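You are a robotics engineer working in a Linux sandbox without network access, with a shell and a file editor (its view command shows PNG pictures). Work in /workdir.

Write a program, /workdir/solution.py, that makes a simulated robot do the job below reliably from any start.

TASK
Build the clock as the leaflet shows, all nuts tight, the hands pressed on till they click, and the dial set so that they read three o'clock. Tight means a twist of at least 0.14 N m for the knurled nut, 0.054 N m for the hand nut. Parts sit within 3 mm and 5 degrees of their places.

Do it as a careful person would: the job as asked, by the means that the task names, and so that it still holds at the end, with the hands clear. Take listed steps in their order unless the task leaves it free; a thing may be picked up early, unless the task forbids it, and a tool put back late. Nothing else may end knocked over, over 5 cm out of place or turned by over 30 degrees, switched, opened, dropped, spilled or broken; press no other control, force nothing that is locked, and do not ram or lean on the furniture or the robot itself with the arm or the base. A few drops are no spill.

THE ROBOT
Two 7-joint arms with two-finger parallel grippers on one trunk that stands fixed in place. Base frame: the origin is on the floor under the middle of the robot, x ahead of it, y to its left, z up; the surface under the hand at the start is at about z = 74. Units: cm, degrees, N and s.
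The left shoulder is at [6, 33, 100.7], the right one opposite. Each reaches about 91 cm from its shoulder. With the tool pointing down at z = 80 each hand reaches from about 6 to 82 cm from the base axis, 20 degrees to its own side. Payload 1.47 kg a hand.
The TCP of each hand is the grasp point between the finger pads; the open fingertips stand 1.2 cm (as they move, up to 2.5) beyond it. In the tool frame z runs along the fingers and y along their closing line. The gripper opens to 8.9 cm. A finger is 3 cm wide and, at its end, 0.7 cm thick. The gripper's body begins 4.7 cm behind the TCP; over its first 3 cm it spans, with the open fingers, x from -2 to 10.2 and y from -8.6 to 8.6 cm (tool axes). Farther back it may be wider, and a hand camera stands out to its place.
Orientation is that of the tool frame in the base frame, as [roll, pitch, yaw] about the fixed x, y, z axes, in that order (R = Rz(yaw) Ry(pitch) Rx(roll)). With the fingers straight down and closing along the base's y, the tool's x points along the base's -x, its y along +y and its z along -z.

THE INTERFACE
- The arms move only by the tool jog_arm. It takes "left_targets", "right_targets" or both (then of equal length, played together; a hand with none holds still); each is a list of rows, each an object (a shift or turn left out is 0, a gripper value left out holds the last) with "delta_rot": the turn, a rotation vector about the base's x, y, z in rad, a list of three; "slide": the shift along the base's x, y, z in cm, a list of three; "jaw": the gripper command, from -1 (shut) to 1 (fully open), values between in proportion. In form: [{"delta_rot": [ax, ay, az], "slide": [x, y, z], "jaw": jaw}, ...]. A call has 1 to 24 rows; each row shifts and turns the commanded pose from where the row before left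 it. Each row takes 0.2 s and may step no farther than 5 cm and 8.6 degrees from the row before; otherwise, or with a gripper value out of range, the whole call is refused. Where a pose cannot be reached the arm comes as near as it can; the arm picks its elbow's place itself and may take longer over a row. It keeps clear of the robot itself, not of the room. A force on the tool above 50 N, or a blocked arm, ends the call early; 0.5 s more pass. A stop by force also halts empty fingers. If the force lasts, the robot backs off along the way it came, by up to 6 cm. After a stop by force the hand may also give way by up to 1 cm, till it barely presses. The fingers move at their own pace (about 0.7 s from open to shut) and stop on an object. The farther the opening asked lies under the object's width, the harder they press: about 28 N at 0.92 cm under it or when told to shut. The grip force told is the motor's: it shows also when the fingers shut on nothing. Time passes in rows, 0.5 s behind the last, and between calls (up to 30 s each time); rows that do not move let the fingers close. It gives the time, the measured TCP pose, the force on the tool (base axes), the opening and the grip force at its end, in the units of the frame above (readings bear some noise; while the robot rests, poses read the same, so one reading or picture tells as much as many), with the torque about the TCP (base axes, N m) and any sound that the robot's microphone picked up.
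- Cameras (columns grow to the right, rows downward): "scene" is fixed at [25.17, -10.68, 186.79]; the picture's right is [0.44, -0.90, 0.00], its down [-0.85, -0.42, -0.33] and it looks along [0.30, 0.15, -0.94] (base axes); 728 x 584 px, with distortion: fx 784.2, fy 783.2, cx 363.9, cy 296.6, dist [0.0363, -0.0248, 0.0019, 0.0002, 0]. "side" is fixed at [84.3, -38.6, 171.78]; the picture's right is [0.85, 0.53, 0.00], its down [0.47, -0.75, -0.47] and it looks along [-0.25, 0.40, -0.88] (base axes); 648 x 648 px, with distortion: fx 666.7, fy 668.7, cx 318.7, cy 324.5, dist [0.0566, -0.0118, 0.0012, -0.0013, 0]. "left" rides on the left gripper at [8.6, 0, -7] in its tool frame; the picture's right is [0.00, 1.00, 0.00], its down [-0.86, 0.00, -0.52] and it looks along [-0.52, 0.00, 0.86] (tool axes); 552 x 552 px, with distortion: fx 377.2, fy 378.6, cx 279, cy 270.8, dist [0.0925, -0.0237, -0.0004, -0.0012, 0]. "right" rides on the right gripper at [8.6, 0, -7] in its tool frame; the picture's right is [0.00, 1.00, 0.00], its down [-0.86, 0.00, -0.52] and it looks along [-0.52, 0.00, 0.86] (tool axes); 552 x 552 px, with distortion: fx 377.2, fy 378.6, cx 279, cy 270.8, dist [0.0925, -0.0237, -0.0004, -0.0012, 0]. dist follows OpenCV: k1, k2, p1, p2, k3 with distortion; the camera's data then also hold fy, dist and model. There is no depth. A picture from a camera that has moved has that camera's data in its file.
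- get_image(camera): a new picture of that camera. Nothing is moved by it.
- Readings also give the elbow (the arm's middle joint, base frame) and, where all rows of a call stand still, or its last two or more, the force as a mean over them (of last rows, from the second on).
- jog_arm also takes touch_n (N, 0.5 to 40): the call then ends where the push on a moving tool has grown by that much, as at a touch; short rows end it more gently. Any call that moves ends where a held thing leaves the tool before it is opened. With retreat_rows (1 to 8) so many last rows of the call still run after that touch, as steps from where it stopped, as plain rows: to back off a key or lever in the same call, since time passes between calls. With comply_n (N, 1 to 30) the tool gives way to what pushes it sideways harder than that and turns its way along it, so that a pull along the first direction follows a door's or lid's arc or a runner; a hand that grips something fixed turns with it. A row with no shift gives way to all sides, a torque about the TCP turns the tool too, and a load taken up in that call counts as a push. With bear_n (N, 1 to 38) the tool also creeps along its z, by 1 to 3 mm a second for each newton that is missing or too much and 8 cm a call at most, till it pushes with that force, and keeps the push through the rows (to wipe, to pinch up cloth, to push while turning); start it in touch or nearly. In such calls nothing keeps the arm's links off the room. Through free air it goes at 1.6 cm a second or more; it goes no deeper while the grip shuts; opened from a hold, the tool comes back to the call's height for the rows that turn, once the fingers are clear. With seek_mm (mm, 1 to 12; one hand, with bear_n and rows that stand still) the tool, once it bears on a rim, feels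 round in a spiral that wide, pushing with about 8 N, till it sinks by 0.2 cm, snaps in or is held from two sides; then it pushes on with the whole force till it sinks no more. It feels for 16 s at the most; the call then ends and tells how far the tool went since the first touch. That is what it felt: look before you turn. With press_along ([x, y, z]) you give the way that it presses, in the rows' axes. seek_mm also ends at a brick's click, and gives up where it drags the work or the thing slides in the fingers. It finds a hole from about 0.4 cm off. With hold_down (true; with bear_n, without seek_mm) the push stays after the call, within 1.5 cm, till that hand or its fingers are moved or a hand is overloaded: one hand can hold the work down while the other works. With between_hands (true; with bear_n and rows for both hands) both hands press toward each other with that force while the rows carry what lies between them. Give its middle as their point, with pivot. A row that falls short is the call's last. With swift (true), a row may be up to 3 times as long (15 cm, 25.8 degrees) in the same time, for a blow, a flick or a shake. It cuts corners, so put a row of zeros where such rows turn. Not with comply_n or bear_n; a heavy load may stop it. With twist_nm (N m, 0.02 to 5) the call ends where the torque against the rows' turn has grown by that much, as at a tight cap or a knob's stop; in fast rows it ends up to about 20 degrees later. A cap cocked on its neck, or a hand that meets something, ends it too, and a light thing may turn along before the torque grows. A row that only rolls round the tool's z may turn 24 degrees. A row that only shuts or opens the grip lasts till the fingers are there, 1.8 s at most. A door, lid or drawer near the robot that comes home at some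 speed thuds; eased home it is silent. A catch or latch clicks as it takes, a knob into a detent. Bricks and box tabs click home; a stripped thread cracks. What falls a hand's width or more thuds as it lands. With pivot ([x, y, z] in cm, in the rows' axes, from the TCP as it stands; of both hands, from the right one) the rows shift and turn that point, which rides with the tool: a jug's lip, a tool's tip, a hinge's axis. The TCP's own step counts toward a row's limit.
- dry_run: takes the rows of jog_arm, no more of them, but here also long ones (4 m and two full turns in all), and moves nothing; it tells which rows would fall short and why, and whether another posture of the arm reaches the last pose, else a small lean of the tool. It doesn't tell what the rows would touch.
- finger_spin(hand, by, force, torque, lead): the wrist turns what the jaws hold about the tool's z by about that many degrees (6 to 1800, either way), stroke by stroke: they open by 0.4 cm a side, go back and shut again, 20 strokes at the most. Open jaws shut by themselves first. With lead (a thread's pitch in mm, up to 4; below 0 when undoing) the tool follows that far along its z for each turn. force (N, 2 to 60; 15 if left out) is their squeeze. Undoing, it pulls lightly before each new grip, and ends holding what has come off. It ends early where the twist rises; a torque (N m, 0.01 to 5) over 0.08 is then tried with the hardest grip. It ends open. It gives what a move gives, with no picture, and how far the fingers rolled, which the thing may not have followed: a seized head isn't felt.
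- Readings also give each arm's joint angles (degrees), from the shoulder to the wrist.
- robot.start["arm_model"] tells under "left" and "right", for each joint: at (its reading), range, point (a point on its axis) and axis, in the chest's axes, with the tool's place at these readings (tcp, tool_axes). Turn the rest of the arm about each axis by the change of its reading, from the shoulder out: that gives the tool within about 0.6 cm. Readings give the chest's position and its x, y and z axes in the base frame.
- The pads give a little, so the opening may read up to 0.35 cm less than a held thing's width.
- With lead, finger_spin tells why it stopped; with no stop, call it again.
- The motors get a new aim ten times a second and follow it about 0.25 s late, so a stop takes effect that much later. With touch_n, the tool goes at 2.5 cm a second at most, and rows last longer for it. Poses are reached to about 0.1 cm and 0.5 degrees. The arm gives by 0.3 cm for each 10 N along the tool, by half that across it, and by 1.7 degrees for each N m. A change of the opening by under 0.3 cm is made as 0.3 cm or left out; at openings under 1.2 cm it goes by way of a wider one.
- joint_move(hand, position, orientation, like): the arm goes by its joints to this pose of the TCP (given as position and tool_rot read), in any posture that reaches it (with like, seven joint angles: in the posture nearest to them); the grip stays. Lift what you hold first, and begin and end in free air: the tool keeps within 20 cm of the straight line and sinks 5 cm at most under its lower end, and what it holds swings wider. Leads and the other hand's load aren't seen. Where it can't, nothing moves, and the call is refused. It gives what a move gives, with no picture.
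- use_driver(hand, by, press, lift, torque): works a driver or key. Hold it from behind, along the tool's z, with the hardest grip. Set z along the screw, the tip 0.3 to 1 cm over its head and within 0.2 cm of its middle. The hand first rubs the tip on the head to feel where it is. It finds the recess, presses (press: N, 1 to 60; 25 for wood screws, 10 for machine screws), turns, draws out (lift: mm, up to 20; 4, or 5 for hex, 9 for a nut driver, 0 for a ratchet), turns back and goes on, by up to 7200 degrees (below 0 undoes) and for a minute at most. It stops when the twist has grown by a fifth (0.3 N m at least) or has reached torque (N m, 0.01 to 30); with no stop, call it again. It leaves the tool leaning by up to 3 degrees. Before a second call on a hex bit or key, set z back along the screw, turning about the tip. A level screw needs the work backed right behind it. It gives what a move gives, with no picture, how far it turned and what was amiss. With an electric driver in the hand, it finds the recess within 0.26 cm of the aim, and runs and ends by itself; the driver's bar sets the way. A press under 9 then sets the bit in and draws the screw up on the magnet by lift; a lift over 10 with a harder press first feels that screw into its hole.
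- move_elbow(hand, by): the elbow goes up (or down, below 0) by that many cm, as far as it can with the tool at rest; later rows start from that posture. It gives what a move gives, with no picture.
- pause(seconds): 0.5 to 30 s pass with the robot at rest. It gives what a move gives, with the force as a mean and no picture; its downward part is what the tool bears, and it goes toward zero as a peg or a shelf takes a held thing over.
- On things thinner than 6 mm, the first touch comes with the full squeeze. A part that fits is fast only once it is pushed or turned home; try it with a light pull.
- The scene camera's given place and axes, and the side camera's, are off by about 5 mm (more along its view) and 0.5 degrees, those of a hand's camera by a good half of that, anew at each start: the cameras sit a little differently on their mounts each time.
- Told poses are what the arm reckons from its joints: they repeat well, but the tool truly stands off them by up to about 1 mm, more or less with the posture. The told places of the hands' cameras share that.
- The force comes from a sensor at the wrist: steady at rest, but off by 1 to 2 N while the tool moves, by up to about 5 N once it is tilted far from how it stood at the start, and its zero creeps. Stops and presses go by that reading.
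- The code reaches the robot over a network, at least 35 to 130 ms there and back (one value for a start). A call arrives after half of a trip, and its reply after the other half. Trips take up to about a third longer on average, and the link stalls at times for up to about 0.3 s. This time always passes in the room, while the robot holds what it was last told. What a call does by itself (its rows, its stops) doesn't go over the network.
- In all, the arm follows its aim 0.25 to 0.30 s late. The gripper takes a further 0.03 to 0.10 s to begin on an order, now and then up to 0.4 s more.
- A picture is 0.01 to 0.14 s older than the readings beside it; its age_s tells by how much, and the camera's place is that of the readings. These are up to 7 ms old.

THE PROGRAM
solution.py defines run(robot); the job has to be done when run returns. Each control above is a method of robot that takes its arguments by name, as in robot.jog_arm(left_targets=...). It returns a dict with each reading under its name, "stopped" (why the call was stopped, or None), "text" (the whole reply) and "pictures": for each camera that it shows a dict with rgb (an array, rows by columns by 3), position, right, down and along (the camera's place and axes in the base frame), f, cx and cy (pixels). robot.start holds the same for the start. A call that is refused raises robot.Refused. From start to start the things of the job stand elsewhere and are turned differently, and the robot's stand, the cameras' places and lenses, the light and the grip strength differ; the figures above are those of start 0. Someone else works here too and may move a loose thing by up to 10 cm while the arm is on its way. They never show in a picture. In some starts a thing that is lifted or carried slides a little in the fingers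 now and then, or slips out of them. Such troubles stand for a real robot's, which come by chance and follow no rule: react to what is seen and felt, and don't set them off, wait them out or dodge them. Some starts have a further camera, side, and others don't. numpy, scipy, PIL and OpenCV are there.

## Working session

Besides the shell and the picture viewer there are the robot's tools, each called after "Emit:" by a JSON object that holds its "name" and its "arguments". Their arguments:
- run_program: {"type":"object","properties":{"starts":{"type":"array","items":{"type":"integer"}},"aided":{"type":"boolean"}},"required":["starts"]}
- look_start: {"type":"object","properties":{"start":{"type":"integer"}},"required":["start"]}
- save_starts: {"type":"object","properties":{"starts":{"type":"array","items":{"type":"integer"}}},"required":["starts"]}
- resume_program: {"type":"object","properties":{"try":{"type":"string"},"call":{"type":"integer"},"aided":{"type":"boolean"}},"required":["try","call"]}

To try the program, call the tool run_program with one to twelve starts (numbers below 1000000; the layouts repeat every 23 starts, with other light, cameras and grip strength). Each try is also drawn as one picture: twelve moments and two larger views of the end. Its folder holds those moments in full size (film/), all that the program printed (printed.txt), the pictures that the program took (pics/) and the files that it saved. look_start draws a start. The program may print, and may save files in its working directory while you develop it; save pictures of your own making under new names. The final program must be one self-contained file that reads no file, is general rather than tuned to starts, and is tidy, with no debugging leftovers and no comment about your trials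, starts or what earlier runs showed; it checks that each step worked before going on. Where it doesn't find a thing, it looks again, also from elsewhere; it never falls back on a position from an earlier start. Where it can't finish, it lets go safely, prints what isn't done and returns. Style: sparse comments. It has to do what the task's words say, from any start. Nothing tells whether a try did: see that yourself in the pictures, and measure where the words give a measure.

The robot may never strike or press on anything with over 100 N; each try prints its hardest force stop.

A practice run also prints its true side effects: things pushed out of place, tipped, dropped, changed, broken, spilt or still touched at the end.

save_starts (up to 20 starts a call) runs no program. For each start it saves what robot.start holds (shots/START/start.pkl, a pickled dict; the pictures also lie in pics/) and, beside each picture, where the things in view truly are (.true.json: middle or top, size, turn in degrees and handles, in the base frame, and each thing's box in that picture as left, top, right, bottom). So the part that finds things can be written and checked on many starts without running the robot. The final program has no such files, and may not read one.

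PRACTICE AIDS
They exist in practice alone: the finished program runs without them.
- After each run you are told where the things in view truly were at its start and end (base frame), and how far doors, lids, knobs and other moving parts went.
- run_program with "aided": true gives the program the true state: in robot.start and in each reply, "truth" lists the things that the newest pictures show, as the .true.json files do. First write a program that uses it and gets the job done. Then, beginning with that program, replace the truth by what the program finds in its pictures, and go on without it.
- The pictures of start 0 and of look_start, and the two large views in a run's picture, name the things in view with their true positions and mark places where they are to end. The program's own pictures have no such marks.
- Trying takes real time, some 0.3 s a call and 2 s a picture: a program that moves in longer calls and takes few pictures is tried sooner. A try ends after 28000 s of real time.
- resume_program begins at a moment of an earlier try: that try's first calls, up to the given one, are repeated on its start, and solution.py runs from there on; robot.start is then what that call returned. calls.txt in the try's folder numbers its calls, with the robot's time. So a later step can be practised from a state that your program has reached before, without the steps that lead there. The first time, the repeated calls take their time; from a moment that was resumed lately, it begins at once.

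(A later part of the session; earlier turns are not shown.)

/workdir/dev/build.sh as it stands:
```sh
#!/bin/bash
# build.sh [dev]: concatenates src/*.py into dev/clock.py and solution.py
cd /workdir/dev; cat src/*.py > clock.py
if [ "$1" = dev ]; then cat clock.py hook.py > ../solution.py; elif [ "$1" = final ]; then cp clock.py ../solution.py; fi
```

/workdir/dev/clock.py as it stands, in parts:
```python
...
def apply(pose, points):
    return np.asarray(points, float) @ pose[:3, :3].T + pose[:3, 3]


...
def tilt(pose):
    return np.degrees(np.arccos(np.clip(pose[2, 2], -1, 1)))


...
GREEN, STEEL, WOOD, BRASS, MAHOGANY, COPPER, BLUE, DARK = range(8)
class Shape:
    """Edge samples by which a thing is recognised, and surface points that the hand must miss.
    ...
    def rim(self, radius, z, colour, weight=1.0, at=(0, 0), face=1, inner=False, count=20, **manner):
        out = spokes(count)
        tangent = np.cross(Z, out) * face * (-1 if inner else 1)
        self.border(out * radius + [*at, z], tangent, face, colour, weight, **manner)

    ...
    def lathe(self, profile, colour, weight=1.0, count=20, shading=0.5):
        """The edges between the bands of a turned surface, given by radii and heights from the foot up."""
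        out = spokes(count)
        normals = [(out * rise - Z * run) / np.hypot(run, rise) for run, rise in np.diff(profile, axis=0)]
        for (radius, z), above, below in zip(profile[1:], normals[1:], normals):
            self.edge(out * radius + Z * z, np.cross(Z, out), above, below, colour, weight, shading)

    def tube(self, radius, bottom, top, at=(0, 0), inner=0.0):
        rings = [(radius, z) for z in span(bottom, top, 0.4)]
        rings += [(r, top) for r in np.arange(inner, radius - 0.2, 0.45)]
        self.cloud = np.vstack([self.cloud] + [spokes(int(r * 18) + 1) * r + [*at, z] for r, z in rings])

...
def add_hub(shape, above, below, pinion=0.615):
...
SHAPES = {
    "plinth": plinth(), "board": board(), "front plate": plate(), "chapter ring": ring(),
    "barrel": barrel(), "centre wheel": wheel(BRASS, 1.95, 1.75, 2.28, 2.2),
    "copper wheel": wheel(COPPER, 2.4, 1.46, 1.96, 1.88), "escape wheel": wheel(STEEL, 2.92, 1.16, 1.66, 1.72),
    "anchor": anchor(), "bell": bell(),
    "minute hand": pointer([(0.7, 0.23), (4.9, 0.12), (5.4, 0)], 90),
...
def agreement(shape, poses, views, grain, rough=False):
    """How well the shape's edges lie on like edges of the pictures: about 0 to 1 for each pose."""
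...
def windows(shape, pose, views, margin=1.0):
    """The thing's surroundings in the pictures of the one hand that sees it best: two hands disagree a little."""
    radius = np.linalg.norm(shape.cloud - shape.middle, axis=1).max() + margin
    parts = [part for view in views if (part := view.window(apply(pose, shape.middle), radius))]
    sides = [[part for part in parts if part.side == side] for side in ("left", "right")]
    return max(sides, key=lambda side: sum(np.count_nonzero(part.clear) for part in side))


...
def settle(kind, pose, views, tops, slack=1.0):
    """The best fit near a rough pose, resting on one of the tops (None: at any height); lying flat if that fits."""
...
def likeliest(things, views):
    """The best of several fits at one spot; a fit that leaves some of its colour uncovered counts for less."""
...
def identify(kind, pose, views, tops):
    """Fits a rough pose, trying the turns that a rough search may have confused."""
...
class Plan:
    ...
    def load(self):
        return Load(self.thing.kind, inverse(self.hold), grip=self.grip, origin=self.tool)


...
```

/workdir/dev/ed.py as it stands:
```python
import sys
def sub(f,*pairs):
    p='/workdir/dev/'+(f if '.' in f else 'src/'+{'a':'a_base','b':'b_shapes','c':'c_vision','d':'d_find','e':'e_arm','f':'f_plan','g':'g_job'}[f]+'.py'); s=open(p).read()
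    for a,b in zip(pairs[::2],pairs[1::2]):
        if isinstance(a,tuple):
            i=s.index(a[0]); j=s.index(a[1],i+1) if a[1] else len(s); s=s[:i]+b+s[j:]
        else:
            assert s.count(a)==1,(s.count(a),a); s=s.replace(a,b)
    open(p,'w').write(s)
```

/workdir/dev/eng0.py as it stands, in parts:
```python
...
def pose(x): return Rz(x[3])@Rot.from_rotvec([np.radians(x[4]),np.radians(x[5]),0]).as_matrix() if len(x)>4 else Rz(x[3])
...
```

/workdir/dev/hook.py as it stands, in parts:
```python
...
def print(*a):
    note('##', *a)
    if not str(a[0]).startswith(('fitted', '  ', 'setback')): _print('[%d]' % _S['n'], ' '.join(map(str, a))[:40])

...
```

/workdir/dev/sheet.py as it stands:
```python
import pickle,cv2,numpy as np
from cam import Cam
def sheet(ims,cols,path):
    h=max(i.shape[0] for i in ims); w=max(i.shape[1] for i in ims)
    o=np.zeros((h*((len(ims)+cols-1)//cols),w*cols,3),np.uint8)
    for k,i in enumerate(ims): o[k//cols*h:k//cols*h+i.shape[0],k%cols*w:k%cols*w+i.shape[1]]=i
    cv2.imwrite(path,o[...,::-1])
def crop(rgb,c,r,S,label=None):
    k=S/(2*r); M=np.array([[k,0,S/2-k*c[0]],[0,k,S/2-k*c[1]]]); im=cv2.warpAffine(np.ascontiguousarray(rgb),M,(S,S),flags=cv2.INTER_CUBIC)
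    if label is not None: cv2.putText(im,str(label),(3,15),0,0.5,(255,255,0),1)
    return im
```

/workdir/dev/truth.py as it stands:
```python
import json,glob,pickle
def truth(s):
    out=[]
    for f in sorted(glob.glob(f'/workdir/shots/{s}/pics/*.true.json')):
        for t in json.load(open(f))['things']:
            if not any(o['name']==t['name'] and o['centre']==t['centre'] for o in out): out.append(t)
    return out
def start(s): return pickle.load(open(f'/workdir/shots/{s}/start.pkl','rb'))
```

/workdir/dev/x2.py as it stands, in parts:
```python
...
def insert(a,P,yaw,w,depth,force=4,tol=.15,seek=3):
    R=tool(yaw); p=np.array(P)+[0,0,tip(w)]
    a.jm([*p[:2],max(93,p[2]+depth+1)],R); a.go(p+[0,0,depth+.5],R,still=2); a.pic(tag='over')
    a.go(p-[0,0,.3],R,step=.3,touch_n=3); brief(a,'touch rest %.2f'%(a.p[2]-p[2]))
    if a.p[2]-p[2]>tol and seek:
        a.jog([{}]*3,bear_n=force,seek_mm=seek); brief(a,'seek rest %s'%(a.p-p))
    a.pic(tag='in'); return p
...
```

```bash
cd /workdir/dev; ls -la /tmp/wh.pkl; cat rv.py; cat reports.py
```

```text
-rw-r--r-- 1 agent agent 153702151 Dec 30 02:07 /tmp/wh.pkl
# helpers for looking into a run's folder
from clock import *
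import pickle,glob,sys,time,json,os
from sheet import sheet,crop
np.set_printoptions(precision=2,suppress=True,linewidth=170)
NAME={'clock plinth':'plinth','wheel board':'board','spring barrel':'barrel','clock anchor':'anchor','clock bell':'bell'}
def rundir(r): return glob.glob(f'/workdir/runs/{r}')[0] if '_' in str(r) else sorted(glob.glob(f'/workdir/runs/*_start{r}'))[-1]
_st={}
def state(r,n=None):
    d=rundir(r); fs=sorted(glob.glob(d+'/state*.pkl'),key=lambda f:int(f.split('state')[-1][:-4]))
    f=[x for x in fs if n is None or int(x.split('state')[-1][:-4])<=n]; f=f[-1] if f else fs[0]
    if f not in _st: _st[f]=pickle.load(open(f,'rb'))
    return _st[f]
def pic(r,n):
    d=rundir(r); p,T,rep=pickle.load(open(d+'/p%04d.pkl'%n,'rb')); p['rgb']=cv2.imdecode(p['rgb'],1)
    import re; w={'l':OPEN,'r':OPEN}
    for l in open(d+'/trace.txt'):
        if m:=re.match(r'   \.\d+ \d+s \S+ ([lr])\d+ .* w([\d.]+) J',l): w[m[1]]=float(m[2])
        if l.startswith('   .%d pic'%n): side=l.split()[-1]; break
    a=state(r)['arms'][side=='right']
    for t in T: t['kind']=NAME.get(t['name'],t['name'])
    v=View(p,a['mount'],a['green'],w[side[0]],side); v.T=T; v.rep=rep
    return v
def true_pose(v,kind,near=None):
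    C=[t for t in v.T if t['kind']==kind]
    if not C: return None
    t=min(C,key=lambda t:0 if near is None else np.linalg.norm(np.subtract(t['centre'],near)))
    sh=SHAPES[kind]; c=(sh.cloud.min(0)+sh.cloud.max(0))/2
    return frame(t['centre'])@turn(Z,t['yaw'])@frame(-c)
def overlay(v,shape,pose,size=300,label=None,r=None):
    E=shape.edges; o=(apply(inverse(pose),[v.pose[:3,3]]),pose[None,2,:3]); k=(shape.showing(E[:,:3].T,E[:,6:9].T,*o)^shape.showing(E[:,:3].T,E[:,9:12].T,*o))[0]
    u=v.pixels(apply(pose,E[k,:3])); c=(u.max(0)+u.min(0))/2; r=r or np.ptp(u,axis=0).max()*.65+4
    im=crop(v.rgb,c,r,size,label)
    for q in (u-c)*size/2/r+size/2: cv2.circle(im,tuple(np.round(q*16).astype(int)),16,(255,0,255),-1,cv2.LINE_AA,4)
    return im
def show(ims,cols=None): sheet(ims,cols or min(len(ims),3),'/workdir/view/a.png')
def pics(r): return sorted(int(f[-8:-4]) for f in glob.glob(rundir(r)+'/p[0-9]*.pkl'))
def survey_views(r): return [pic(r,n) for n in pics(r)[:12]]
def all_truth(V):
    out=[]
    for v in V:
        for t in v.T:
            if not any(o['name']==t['name'] and np.linalg.norm(np.subtract(o['centre'],t['centre']))<.5 for o in out): out.append(t)
    return out
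KINDS=[s.kind for s in STEPS]
import truth as TR
def unplain(v):
    if isinstance(v,list): return [unplain(x) for x in v]
    if isinstance(v,tuple) and v and isinstance(v[0],str) and v[0]=='@':
        o=object.__new__(globals()[v[1]]); o.__dict__.update({k:unplain(x) for k,x in v[2].items()}); return o
    return v
def upgrade(j):
    if j.ground is not None and j.ground.bare.ndim==1:
        j.ground.bare=np.pad(j.ground.bare.reshape(74,-1),((0,0),(10,7)))
    if getattr(j,'was_bare',None) is None or not j.was_bare.any():
        j.was_bare=j.ground.bare.copy() if j.ground is not None else as_map(np.zeros(len(CELLS),bool))
    table=CELLS[morph(j.was_bare,cv2.MORPH_OPEN,3).ravel()] if j.was_bare.any() else CELLS
    for a in j.arms: a.edges=np.array([table.min(0),table.max(0)])
    return j
def job(r,n=None):
    st=state(r,n); j=object.__new__(Job); j.__dict__.update({k:unplain(v) for k,v in st.items()}); j.arms=[object.__new__(Arm) for _ in range(2)]
    j.todo=STEPS[-len(j.todo):]
    for a,d in zip(j.arms,st['arms']): a.__dict__.update(d)
    return upgrade(j)
def topmap(j,k=6):
    im=np.zeros((len(CELL_XS)*k,len(CELL_YS)*k,3),np.uint8); im[...,1]=cv2.resize(j.ground.bare.reshape(len(CELL_XS),-1).astype(np.uint8)*70,None,fx=k,fy=k,interpolation=0)
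    def put(c,col):
        for p in c: cv2.circle(im,(int((p[1]-CELL_YS[0]+.5)*k),int((p[0]-CELL_XS[0]+.5)*k)),1,col(p),-1)
    put(np.vstack([j.ground.low,j.ground.bulky]),lambda p:(255,int(min(255,(p[2]-74)*12)),0))
    for t in [j.plinth]+j.loose: put(t.cloud(),lambda p:(90,140,255))
    return np.ascontiguousarray(im[::-1,::-1])
after(Job, 'survey', lambda j, o, v: ''.join('\n   s%.2f ' % t.score + versus(t.kind, t.pose, _S['all']) for t in [j.plinth] + j.loose))
after(Job, 'track_plinth', lambda j, o, *a: 's%.2f ' % j.plinth.score + versus('plinth', j.plinth.pose))
after(Job, 'track', lambda j, o, t, views, first: '%s s%.2f ' % (o, t.score) + versus(t.kind, t.pose))
after(Job, 'gauge', lambda j, o, arm, view, *a: 's%.2f inhand %s lean %.1f ' % (arm.held.score, arm.held.pose[:3, 3], 180 - tilt(arm.held.pose)) + versus(arm.held.kind, view.tool @ arm.held.pose))
after(Job, 'plan_pick', lambda j, o, t, step, *a: o and 'cost %.1f %s direct %s w%.1f+%.1f pitch %.0f lean %.0f' % (o.cost, o.arm.side, o.direct, o.grip.width, o.grip.slack, o.load().pitch, 180 - tilt(o.tool)))
after(Job, 'inspect', lambda j, o, view, step, yaw, h: 'None' if o is None else 's%.2f dz %.2f yaw %.1f ' % (o.score, o.pose[2, 3] - h, heading(o.pose)) + versus(o.kind, j.plinth.pose @ o.pose))
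after(Job, 'lower', lambda j, o, arm, step: '%s dz %.2f off %s' % (o, j.height(arm) - step.rest, (arm.pose @ arm.held.pose - j.goal(step, 0))[:2, 3]))
after(Job, 'search_clock', lambda j, o, step: o and 's%.2f ' % o.score + versus(o.kind, o.pose))
after(Job, 'feel_for', lambda j, o, step: bool(o))
after(Job, 'press', lambda j, o, *a: o)
after(Job, 'is_fast', lambda j, o, *a: o)
after(Job, 'recheck', lambda j, view, arm: 'slid %.2f ' % apart(arm.held.pose, arm.held.gauged) + versus(arm.held.kind, view.tool @ arm.held.pose))
_low = low_path
def low_path(*a):
    p = _low(*a)
    if p is None: note('low_path: None')
    return p
if CFG.get('nospin'):
    def _screw(self, arm, step, hold): pass
    Job.screw = _screw
if CFG.get('drop'):
    _follow = Arm.follow; _D = dict(rng=None, last=None)
    def follow(self, path):
        if _D['rng'] is None: _D['rng'] = np.random.default_rng(int(abs(path[0][0, 3]) * 1e4) + CFG.get('seed', 0))
        rng = _D['rng']; key = (self.held.kind, _S.get('left'))
        if key != _D['last'] and len(path) > 6 and (not CFG.get('kinds') or self.held.kind in CFG['kinds']):
            _D['last'] = key
            if rng.random() < CFG['drop']:
                k = min(len(path) - 3, rng.integers(*CFG.get('rows', (4, 13))))
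                rows = [jog_row(b[:3, 3] - a[:3, 3], rotation_between(a, b)) for a, b in zip([self.pose, *path[1:k + 2]], path[1:k + 3])]
                rows[k - 1]['jaw'] = jaw(self.held.grip.width + 0.8)
                kind, self.held = self.held.kind, None
                self.jog(rows)
                raise Setback(f'TEST drop of the {kind}')
        return _follow(self, path)
    Arm.follow = follow
```

```bash
cd /workdir/dev; cat > w12.py <<'EOF'
from rv import *
import clock
C=pickle.load(open('/tmp/wh.pkl','rb'))
def mk(colour, top, inner, outer, tips, mode):
    shape = Shape(colour, (0, 0, top), outer + 0.08, gloss=0.25 * (colour == STEEL))
    add_hub(shape, top, top - 0.3, pinion=0.73)
    if shape.gloss or mode==1:
        shape.lathe([(0, top - 0.3), (outer, top - 0.3), (outer, top), (0, top)], colour, 1.6, 24, shading=0.1 if shape.gloss else .2)
    for z, face in ((top, 1), (top - 0.3, -1)):
        if not shape.gloss and mode!=1:
            shape.rim(outer, z, colour, 1.2, face=face, count=24, shading=0.2, sideways=True)
        shape.rim(inner, z, colour, 0.8, face=face, inner=True)
    shape.tube(tips, top - 0.3, top)
    return shape
A={"centre wheel": (BRASS, 1.95, 1.75, 2.28, 2.2),"copper wheel": (COPPER, 2.4, 1.46, 1.96, 1.88), "escape wheel": (STEEL, 2.92, 1.16, 1.66, 1.72)}
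res={}
for mode in (0,1):
    for k,a in A.items(): SHAPES[k]=mk(*a,mode)
    for i,c in enumerate(C):
        if c['kind'] not in ('centre wheel','copper wheel'): continue
        k,V=c['kind'],c['V']
        f=settle(k,c['pose'],V,c['tops'],.6); f=likeliest([f,identify(k,f.pose,V,c['tops'])],V)
        last=windows(f.shape,f.pose,V[-1:]); s2=1.6*agreement(f.shape,f.pose[None],last,.1)[0]
        res.setdefault(i,[]).append((f.score,s2,np.linalg.norm(apply(f.pose,c['c'])-c['t']['centre']),tilt(f.pose)-c['t']['tilt']))
up=[]
for i,r in res.items():
    c=C[i]
    if c['t']['tilt']>25: print(c['r'],c['kind'][:4],c['t']['tilt'],np.array(r[0]),np.array(r[1]))
    else: up.append(r)
print(np.abs(np.array(up)).mean(0),np.array(up).min(0),np.array(up).max(0))
EOF
OMP_NUM_THREADS=1 python3 w12.py
```

```text
024_start90 cent 46 [ 0.71  1.13  0.13 -0.03] [ 0.74  1.17  0.13 -0.03]
025_start92 copp 59 [ 0.75  1.2   0.14 -0.25] [ 0.77  1.23  0.15 -0.25]
025_start97 cent 46 [ 0.69  1.1   0.09 -0.03] [ 0.72  1.14  0.08 -0.03]
025_start97 copp 35 [ 0.67  1.05  0.31 -1.76] [ 0.7   1.12  0.28 -1.47]
026_start115 copp 59 [ 0.49  1.03  0.01 -0.25] [ 0.53  1.06  0.06 -0.25]
026_start118 copp 125 [0.31 0.63 0.3  0.62] [0.38 0.7  0.26 0.62]
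026_start118 copp 125 [0.28 0.57 0.31 0.62] [0.36 0.66 0.26 0.62]
026_start119 cent 125 [0.67 1.01 0.07 0.4 ] [0.7  1.06 0.05 0.4 ]
026_start119 cent 125 [0.38 0.59 0.02 0.4 ] [0.44 0.71 0.05 0.4 ]
026_start119 copp 59 [ 0.61  0.91  0.19 -0.25] [ 0.65  0.98  0.17 -0.25]
026_start119 copp 59 [ 0.43  0.87  0.07 -0.25] [ 0.49  0.94  0.04 -0.25]
026_start122 copp 59 [ 0.64  1.18  0.04 -0.25] [ 0.67  1.2   0.02 -0.25]
026_start124 cent 46 [ 0.63  1.11  0.09 -0.03] [ 0.68  1.14  0.09 -0.03]
026_start124 copp 59 [ 0.61  0.9   0.12 -0.25] [ 0.64  0.97  0.1  -0.25]
026_start128 copp 59 [ 0.55  0.86  0.03 -0.25] [ 0.59  0.94  0.02 -0.25]
026_start128 copp 59 [ 0.41  0.86  0.05 -0.25] [ 0.47  0.9   0.05 -0.25]
026_start132 cent 124 [0.4  0.63 0.19 1.4 ] [0.46 0.72 0.19 1.4 ]
026_start132 copp 125 [0.41 0.74 0.24 0.62] [0.49 0.83 0.25 0.62]
026_start136 cent 46 [ 0.71  1.1   0.08 -0.03] [ 0.73  1.13  0.08 -0.03]
028_start168 copp 125 [  0.3    0.3    0.16 -11.61] [  0.27   0.36   0.23 -66.25]
028_start168 copp 125 [  0.26   0.54   0.26 -81.26] [  0.32   0.64   0.24 -80.66]
028_start168 copp 125 [  0.28   0.29   0.2  -12.13] [0.33 0.44 0.18 0.62]
028_start168 copp 125 [  0.25   0.51   0.24 -80.75] [0.34 0.47 0.2  0.62]
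028_start168 copp 125 [0.62 0.92 0.07 0.62] [0.64 0.96 0.06 0.62]
028_start168 copp 125 [  0.24   0.34   0.16 -73.69] [0.32 0.39 0.19 0.62]
028_start168 copp 125 [  0.28   0.34   0.22 -14.06] [ 0.35  0.45  0.13 -2.52]
028_start168 copp 125 [ 0.45  0.51  0.08 -1.85] [0.48 0.62 0.05 0.62]
028_start168 copp 125 [  0.26   0.54   0.27 -81.52] [  0.33   0.64   0.25 -80.88]
028_start172 copp 64 [ 0.39  0.84  0.16 -5.25] [ 0.45  0.9   0.16 -5.25]
028_start174 copp 59 [ 0.6   0.93  0.09 -0.25] [ 0.63  0.98  0.07 -0.25]
028_start174 copp 59 [ 0.64  0.95  0.24 -0.25] [ 0.68  1.01  0.23 -0.25]
028_start183 copp 125 [0.4  0.61 0.1  0.62] [0.48 0.71 0.1  0.62]
[[0.68 1.07 0.1  0.  ]
 [0.7  1.11 0.1  0.  ]] [[0.47 0.75 0.04 0.  ]
 [0.48 0.76 0.04 0.  ]] [[0.77 1.23 0.26 0.  ]
 [0.79 1.26 0.26 0.  ]]
```

```bash
cd /workdir/dev; cat > /tmp/e.py <<'EOF'
import sys; sys.path.insert(0,'/workdir/dev')
from ed import sub
sub('b','''    if shape.gloss:
        shape.lathe([(0, top - 0.3), (outer, top - 0.3), (outer, top), (0, top)], colour, 1.6, 24, shading=0.1)
    for z, face in ((top, 1), (top - 0.3, -1)):
        if not shape.gloss:
            shape.rim(outer, z, colour, 1.2, face=face, count=24, shading=0.2, sideways=True)
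        shape.rim(inner, z, colour, 0.8, face=face, inner=True)
''','''    disc = [(0, top - 0.3), (outer, top - 0.3), (outer, top), (0, top)]
    shape.lathe(disc, colour, 1.6, 24, shading=0.1 if shape.gloss else 0.2)
    for z, face in ((top, 1), (top - 0.3, -1)):
        shape.rim(inner, z, colour, 0.8, face=face, inner=True)
''')
EOF
python3 /tmp/e.py; ./build.sh dev; export OMP_NUM_THREADS=1; L=$(python3 -c "import json;print(' '.join(json.load(open('layruns.json')).values()))"); set -- $L; (python3 ts.py ${@:1:11} > /tmp/o1.txt 2>&1 &) ; python3 ts.py ${@:12} > /tmp/o2.txt 2>&1; sleep 20; cat /tmp/o1.txt /tmp/o2.txt
```

```text
025_start92 0 16s 
021_start73 0 17s 
025_start94 0 25s 
025_start97 0 28s 
015_start52 0 21s 
025_start104 0 20s 
021_start70 0 33s minute hand MISSING; FALSE minute hand s0.30 [91. 51. 75.]
025_start95 0 20s FALSE knurled nut s0.33 [ 79. -41.  75.]
019_start53 0 20s 
017_start57 0 30s copper w s0.40 e0.1 y0 t65/64
019_start82 0 39s copper w s0.49 e0.2 y0 t59/59; anchor s0.50 e0.1 y0 t68/68; knurled  s0.59 e0.1 y0 t8/13
019_start60 0 29s anchor s0.47 e0.3 y1 t86/86
025_start100 0 23s 
021_start78 0 25s bell s0.75 e0.2 y0 t4/0
025_start102 0 23s 
024_start86 0 19s 
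024_start87 0 54s escape w s0.36 e0.1 y0 t0/0; FALSE knurled nut s0.26 [ 34. -29.  75.]
024_start88 0 19s 
024_start89 0 21s 
024_start90 0 28s FALSE knurled nut s0.34 [ 44. -59.  75.]
025_start114 0 24s 
```

```bash
cd /workdir/dev; cat cfg.json; grep -n "disc" src/b_shapes.py; tail -3 ../solution.py; ls ../runs | tail -3; cat /tmp/o2.txt | tail -3
```

```text
{"nospin": true}
131:    disc = [(0, top - 0.3), (outer, top - 0.3), (outer, top), (0, top)]
132:    shape.lathe(disc, colour, 1.6, 24, shading=0.1 if shape.gloss else 0.2)
    except Exception:
        note(traceback.format_exc()); _print(traceback.format_exc()[-700:])
    _print('calls %d pics %d sim %.0fs cpu %.0fs mem %dMB' % (_S['n'], _S['pics'], _S['t'], time.process_time(), resource.getrusage(0).ru_maxrss / 1024))
028_start178
028_start182
028_start183
024_start89 0 21s 
024_start90 0 28s FALSE knurled nut s0.34 [ 44. -59.  75.]
025_start114 0 24s 
```

```bash
cd /workdir/dev; awk '/=== copper/{f=1} /=== escape/{f=0} f' ../runs/028_start174/trace.txt | grep -v '^   s0' | cut -c1-190 | grep -v '^   \.[0-9]* [0-9]*s joint' | head -90
```

```text
=== copper wheel (call 79, 158s, cpu 40)
plan_pick(0.5s): cost 7.8 left direct True w1.2+1.5 pitch -10 lean 50
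   .80 161s jog_a l9  p[56.37 -6.55 97.03] F[-0.3 -0.1  0.6] w4.48 J[31, 26, 10, 84, -8, 60, 19]  
   .82 166s jog_a l9  p[72.05 21.04 84.76] F[ 1.1 -1.4 -2. ] w8.88 J[-6, 57, 3, 61, 48, 79, -84]  
   .83 170s jog_a l17  p[72.   21.03 84.76] F[ 1.  -1.2 -2.2] w8.88 J[-1, 57, -8, 60, 56, 83, 4]  
   .84 pic left
   .85 175s jog_a l17  p[72.05 21.17 84.75] F[ 0.9 -1.1 -1.9] w8.88 J[-6, 57, 1, 61, 49, 80, -84]  
   .86 pic left
track(0.2s): True s0.60 copper wheel at [70.9   8.11 74.52] y90 t59 | err [-0.02 -0.09  0.01] y0.0 true tilt 59 foot 72.3
   .87 176s jog_a l5  p[71.5  16.09 80.58] F[ 0.6 -1.2 -2.1] w2.68 J[-2, 58, 3, 65, 51, 72, -86]  
   .88 pic left
track(0.1s): True s0.55 copper wheel at [70.89  8.11 74.52] y90 t59 | err [-0.04 -0.1   0.01] y0.0 true tilt 59 foot 72.3
   .89 178s jog_a l2  p[71.4  15.35 79.95] F[ 1.  -1.3 -1.8] w2.68 J[-1, 58, 3, 66, 51, 71, -86]  
   .90 180s jog_a l8 {'touch_n': 7} p[71.08 12.7  77.75] F[ 0.9 -0.9 -1.9] w2.68 J[1, 60, 4, 67, 52, 67, -86]  
   .91 181s jog_a l1  p[71.08 12.71 77.74] F[ 0.9 -0.9 -2. ] w1.16 J[1, 60, 4, 67, 52, 67, -86]  
   .92 pic left
   .93 183s jog_a l6 {'touch_n': 8} p[71.11 12.66 80.79] F[ 1.2 -1.1 -2.3] w1.16 J[1, 57, 4, 68, 52, 69, -85]  
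   .94 188s jog_a l18  p[67.16 -0.58 82.89] F[-1.2 -0.5  0.5] w1.16 J[64, 52, -45, 85, 37, 40, 47]  
   .95 192s jog_a l18  p[ 63.39 -12.8   92.15] F[ 0.1  0.  -0.2] w1.16 J[56, 61, -48, 45, 45, 77, 150]  
   .96 193s jog_a l2  p[ 63.38 -12.81  92.13] F[-0.1 -0.1 -0.1] w1.16 J[56, 61, -48, 45, 45, 77, 150]  
   .97 pic left
recheck(0.2s): slid 0.00 copper wheel at [ 64.26 -14.01  86.72] y-83 t11 | err [-0.51  0.51  0.38] y0.0 true tilt 13 foot 85.9
track_plinth(0.2s): s0.62 plinth at [62.1  -9.19 73.95] y-14 t0 | err [-0.1   0.01 -0.  ] y0.3 true tilt 0 foot 74.0
   .98 195s jog_a l3  p[ 63.32 -12.75  92.07] F[-0.3  0.   0. ] w1.16 J[46, 69, -44, 23, 44, 88, 157]  
   .99 196s jog_a l9 {'touch_n': 6} p[ 63.15 -12.66  91.57] F[-0.2  0.  -0.2] w1.16 J[46, 70, -44, 21, 44, 89, 157]  
   .100 pic left
recheck(0.2s): slid 0.00 copper wheel at [ 63.73 -13.58  86.06] y-84 t7 | err [-0.54  0.52  0.45] y0.0 true tilt 9 foot 85.3
track_plinth(0.2s): s0.61 plinth at [62.08 -9.22 73.92] y-14 t0 | err [-0.12 -0.02 -0.03] y0.4 true tilt 0 foot 74.0
   .101 198s jog_a l20  p[ 63.04 -12.56  90.67] F[-0.2  0.1 -0.1] w1.16 J[46, 71, -44, 22, 43, 88, 157]  
   .102 203s jog_a l24 {'comply_n': 2, 'bear_n': 4} p[ 63.01 -12.54  86.13] F[-0.2  0.  -0.1] w1.16 J[54, 68, -46, 40, 45, 79, 152]  
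   .103 209s jog_a l24 {'comply_n': 2, 'bear_n': 4} p[ 63.1  -12.58  84.62] F[ 1.2 -1.1  3.5] w1.16 J[54, 68, -46, 42, 45, 76, 151]  
   .104 213s jog_a l19 {'comply_n': 2, 'bear_n': 4} p[ 63.09 -12.58  84.62] F[ 1.  -1.   3.5] w1.16 J[54, 68, -46, 42, 45, 76, 151]  
   .105 pic left
recheck(0.2s): slid 0.00 copper wheel at [ 63.67 -13.47  79.1 ] y-84 t7 | err [-0.49  0.52  0.49] y0.0 true tilt 8 foot 78.4
   .106 217s jog_a l16 {'comply_n': 2, 'pivot': [0.6, -0.8, -5.5], 'bear_n': 4} p[ 63.12 -12.59  84.62] F[ 0.4 -1.   4.7] w1.16 J[53, 68, -44, 40, 44, 77, 152]  
   .107 222s jog_a l19 {'comply_n': 2, 'bear_n': 4} p[ 63.13 -12.6   84.62] F[ 0.  -0.7  3.7] w1.16 J[53, 69, -44, 39, 44, 78, 152]  
   .108 pic left
recheck(0.2s): slid 0.00 copper wheel at [ 63.67 -13.46  79.11] y-84 t6 | err [-0.47  0.51  0.5 ] y0.0 true tilt 7 foot 78.4
   .109 226s jog_a l16 {'comply_n': 2, 'pivot': [0.6, -0.8, -5.5], 'bear_n': 4} p[ 63.13 -12.61  84.62] F[-0.5  0.2  4.2] w1.16 J[52, 69, -43, 39, 43, 77, 153]  
   .110 230s jog_a l19 {'comply_n': 2, 'bear_n': 4} p[ 63.13 -12.61  84.62] F[-0.2  0.2  3.2] w1.16 J[52, 69, -43, 39, 43, 77, 153]  
   .111 pic left
recheck(0.2s): slid 0.00 copper wheel at [ 63.65 -13.46  79.12] y-84 t6 | err [-0.49  0.52  0.51] y0.0 true tilt 7 foot 78.4
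   .112 234s jog_a l16 {'comply_n': 2, 'pivot': [0.6, -0.8, -5.5], 'bear_n': 4} p[ 63.12 -12.59  84.62] F[-0.4 -0.3  3. ] w1.16 J[53, 68, -42, 41, 42, 76, 152]  
   .113 238s jog_a l19 {'comply_n': 2, 'bear_n': 4} p[ 63.12 -12.59  84.62] F[-0.4 -0.1  3.1] w1.16 J[53, 68, -42, 41, 42, 76, 152]  
   .114 pic left
recheck(0.1s): slid 0.00 copper wheel at [ 63.68 -13.44  79.11] y-84 t6 | err [-0.47  0.54  0.5 ] y0.0 true tilt 8 foot 78.4
   .115 242s jog_a l16 {'comply_n': 2, 'pivot': [0.6, -0.8, -5.5], 'bear_n': 4} p[ 63.13 -12.58  84.62] F[-0.1  0.1  3. ] w1.16 J[52, 68, -41, 41, 41, 76, 152]  
   .116 247s jog_a l19 {'comply_n': 2, 'bear_n': 4} p[ 63.12 -12.59  84.62] F[-0.3  0.3  3.3] w1.16 J[52, 68, -41, 41, 41, 76, 152]  
   .117 pic left
recheck(0.1s): slid 0.00 copper wheel at [ 63.65 -13.45  79.13] y-84 t6 | err [-0.5   0.53  0.52] y0.0 true tilt 7 foot 78.4
lower(0.9s): False dz 2.71 off [ 0.25 -0.31]
   .118 248s jog_a l1  p[ 63.12 -12.59  84.62] F[ 0.  -0.2  1.4] w1.16 J[52, 68, -41, 41, 41, 76, 153]  
   .119 251s jog_a l11 {'touch_n': 8, 'comply_n': 2} p[ 63.   -12.61  87.18] F[-0.3 -0.2  0. ] w1.16 J[51, 67, -41, 37, 40, 80, 154]  
   .120 252s jog_a l4  p[ 63.   -12.59  90.57] F[-0.4 -0.2 -0.1] w1.16 J[45, 70, -39, 21, 38, 88, 158]  
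   .121 pic left
recheck(0.2s): slid 0.00 copper wheel at [ 63.54 -13.44  85.06] y-84 t6 | err [-0.51  0.53  0.45] y0.0 true tilt 7 foot 84.4
track_plinth(0.2s): s0.60 plinth at [62.09 -9.23 73.94] y-14 t0 | err [-0.11 -0.03 -0.01] y0.4 true tilt 0 foot 74.0
   .122 253s jog_a l3  p[ 62.99 -12.61  90.58] F[-0.4 -0.2 -0.1] w1.16 J[45, 70, -39, 21, 38, 88, 158]  
   .123 254s jog_a l6 {'touch_n': 6} p[ 62.93 -12.55  90.45] F[-0.4 -0.4  0. ] w1.16 J[45, 70, -39, 21, 38, 88, 158]  
   .124 pic left
recheck(0.2s): slid 0.00 copper wheel at [ 63.47 -13.37  84.94] y-84 t6 | err [-0.47  0.51  0.43] y0.0 true tilt 7 foot 84.2
track_plinth(0.2s): s0.60 plinth at [62.13 -9.21 73.93] y-14 t0 | err [-0.07 -0.01 -0.02] y0.4 true tilt 0 foot 74.0
   .125 256s jog_a l16  p[ 62.9  -12.44  90.  ] F[-0.3 -0.1 -0.4] w1.16 J[44, 71, -37, 20, 37, 88, 159]  
   .126 261s jog_a l24 {'comply_n': 2, 'bear_n': 4} p[ 63.   -12.48  86.05] F[ 1.4 -1.4  0.1] w1.16 J[39, 81, -38, 5, 39, 90, 162]  
   .127 266s jog_a l24 {'comply_n': 2, 'bear_n': 4} p[ 63.08 -12.62  84.63] F[ 1.5 -2.2  2.8] w1.16 J[38, 83, -38, 4, 39, 89, 162]  
   .128 271s jog_a l19 {'comply_n': 2, 'bear_n': 4} p[ 63.08 -12.63  84.63] F[ 1.3 -1.2  3.2] w1.16 J[39, 83, -38, 5, 39, 89, 162]  
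   .129 pic left
recheck(0.2s): slid 0.00 copper wheel at [ 63.62 -13.42  79.13] y-84 t6 | err [-0.53  0.54  0.52] y0.0 true tilt 8 foot 78.4
   .130 275s jog_a l16 {'comply_n': 2, 'pivot': [0.6, -0.8, -5.5], 'bear_n': 4} p[ 63.1  -12.65  84.63] F[ 1.7 -3.1  2.3] w1.16 J[40, 82, -37, 7, 38, 89, 162]  
   .131 279s jog_a l19 {'comply_n': 2, 'bear_n': 4} p[ 63.13 -12.67  84.64] F[ 0.1 -0.9  3.7] w1.16 J[41, 80, -37, 12, 38, 88, 161]  
   .132 pic left
recheck(0.2s): slid 0.00 copper wheel at [ 63.58 -13.44  79.12] y-83 t5 | err [-0.54  0.51  0.51] y0.0 true tilt 7 foot 78.4
   .133 283s jog_a l16 {'comply_n': 2, 'pivot': [0.5, -0.7, -5.5], 'bear_n': 4} p[ 63.12 -12.68  84.62] F[-0.4 -0.2  3.5] w1.16 J[41, 80, -37, 12, 38, 88, 161]  
   .134 288s jog_a l18 {'comply_n': 2, 'bear_n': 4} p[ 63.12 -12.68  84.62] F[-0.4 -0.4  3.5] w1.16 J[41, 80, -37, 12, 38, 88, 161]  
   .135 pic left
recheck(0.1s): slid 0.00 copper wheel at [ 63.6  -13.47  79.09] y-84 t5 | err [-0.52  0.48  0.49] y0.0 true tilt 6 foot 78.4
   .136 292s jog_a l16 {'comply_n': 2, 'pivot': [0.5, -0.7, -5.5], 'bear_n': 4} p[ 63.12 -12.7   84.62] F[-0.1 -0.5  3.9] w1.16 J[42, 79, -36, 13, 37, 87, 160]  
   .137 296s jog_a l18 {'comply_n': 2, 'bear_n': 4} p[ 63.12 -12.7   84.62] F[-0.2 -0.5  3.5] w1.16 J[42, 79, -36, 13, 37, 87, 160]  
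   .138 pic left
recheck(0.1s): slid 0.00 copper wheel at [ 63.6  -13.45  79.1 ] y-84 t5 | err [-0.52  0.48  0.49] y0.0 true tilt 6 foot 78.4
   .139 300s jog_a l16 {'comply_n': 2, 'pivot': [0.5, -0.7, -5.5], 'bear_n': 4} p[ 63.19 -12.71  84.62] F[-0.1 -0.4  3.3] w1.16 J[42, 78, -36, 15, 36, 86, 160]  
   .140 304s jog_a l18 {'comply_n': 2, 'bear_n': 4} p[ 63.2  -12.71  84.62] F[-0.4 -0.6  3.6] w1.16 J[42, 78, -36, 16, 36, 86, 160]  
   .141 pic left
recheck(0.2s): slid 0.00 copper wheel at [ 63.63 -13.43  79.09] y-84 t5 | err [-0.48  0.51  0.48] y0.0 true tilt 5 foot 78.4
lower(0.9s): False dz 2.66 off [ 0.18 -0.3 ]
   .142 305s jog_a l1  p[ 63.2  -12.71  84.62] F[-0.4 -1.1  1.4] w1.16 J[42, 78, -35, 16, 36, 86, 160]  
   .143 308s jog_a l11 {'touch_n': 8, 'comply_n': 2} p[ 63.01 -12.56  87.22] F[-0.3 -0.5  0. ] w1.16 J[44, 72, -34, 22, 33, 86, 159]  
   .144 309s jog_a l4  p[ 62.93 -12.51  88.  ] F[-0.1 -0.1  0.1] w1.16 J[44, 72, -33, 22, 33, 86, 159]  
## setback: the copper wheel does not go onto its pin
low_path: None
```

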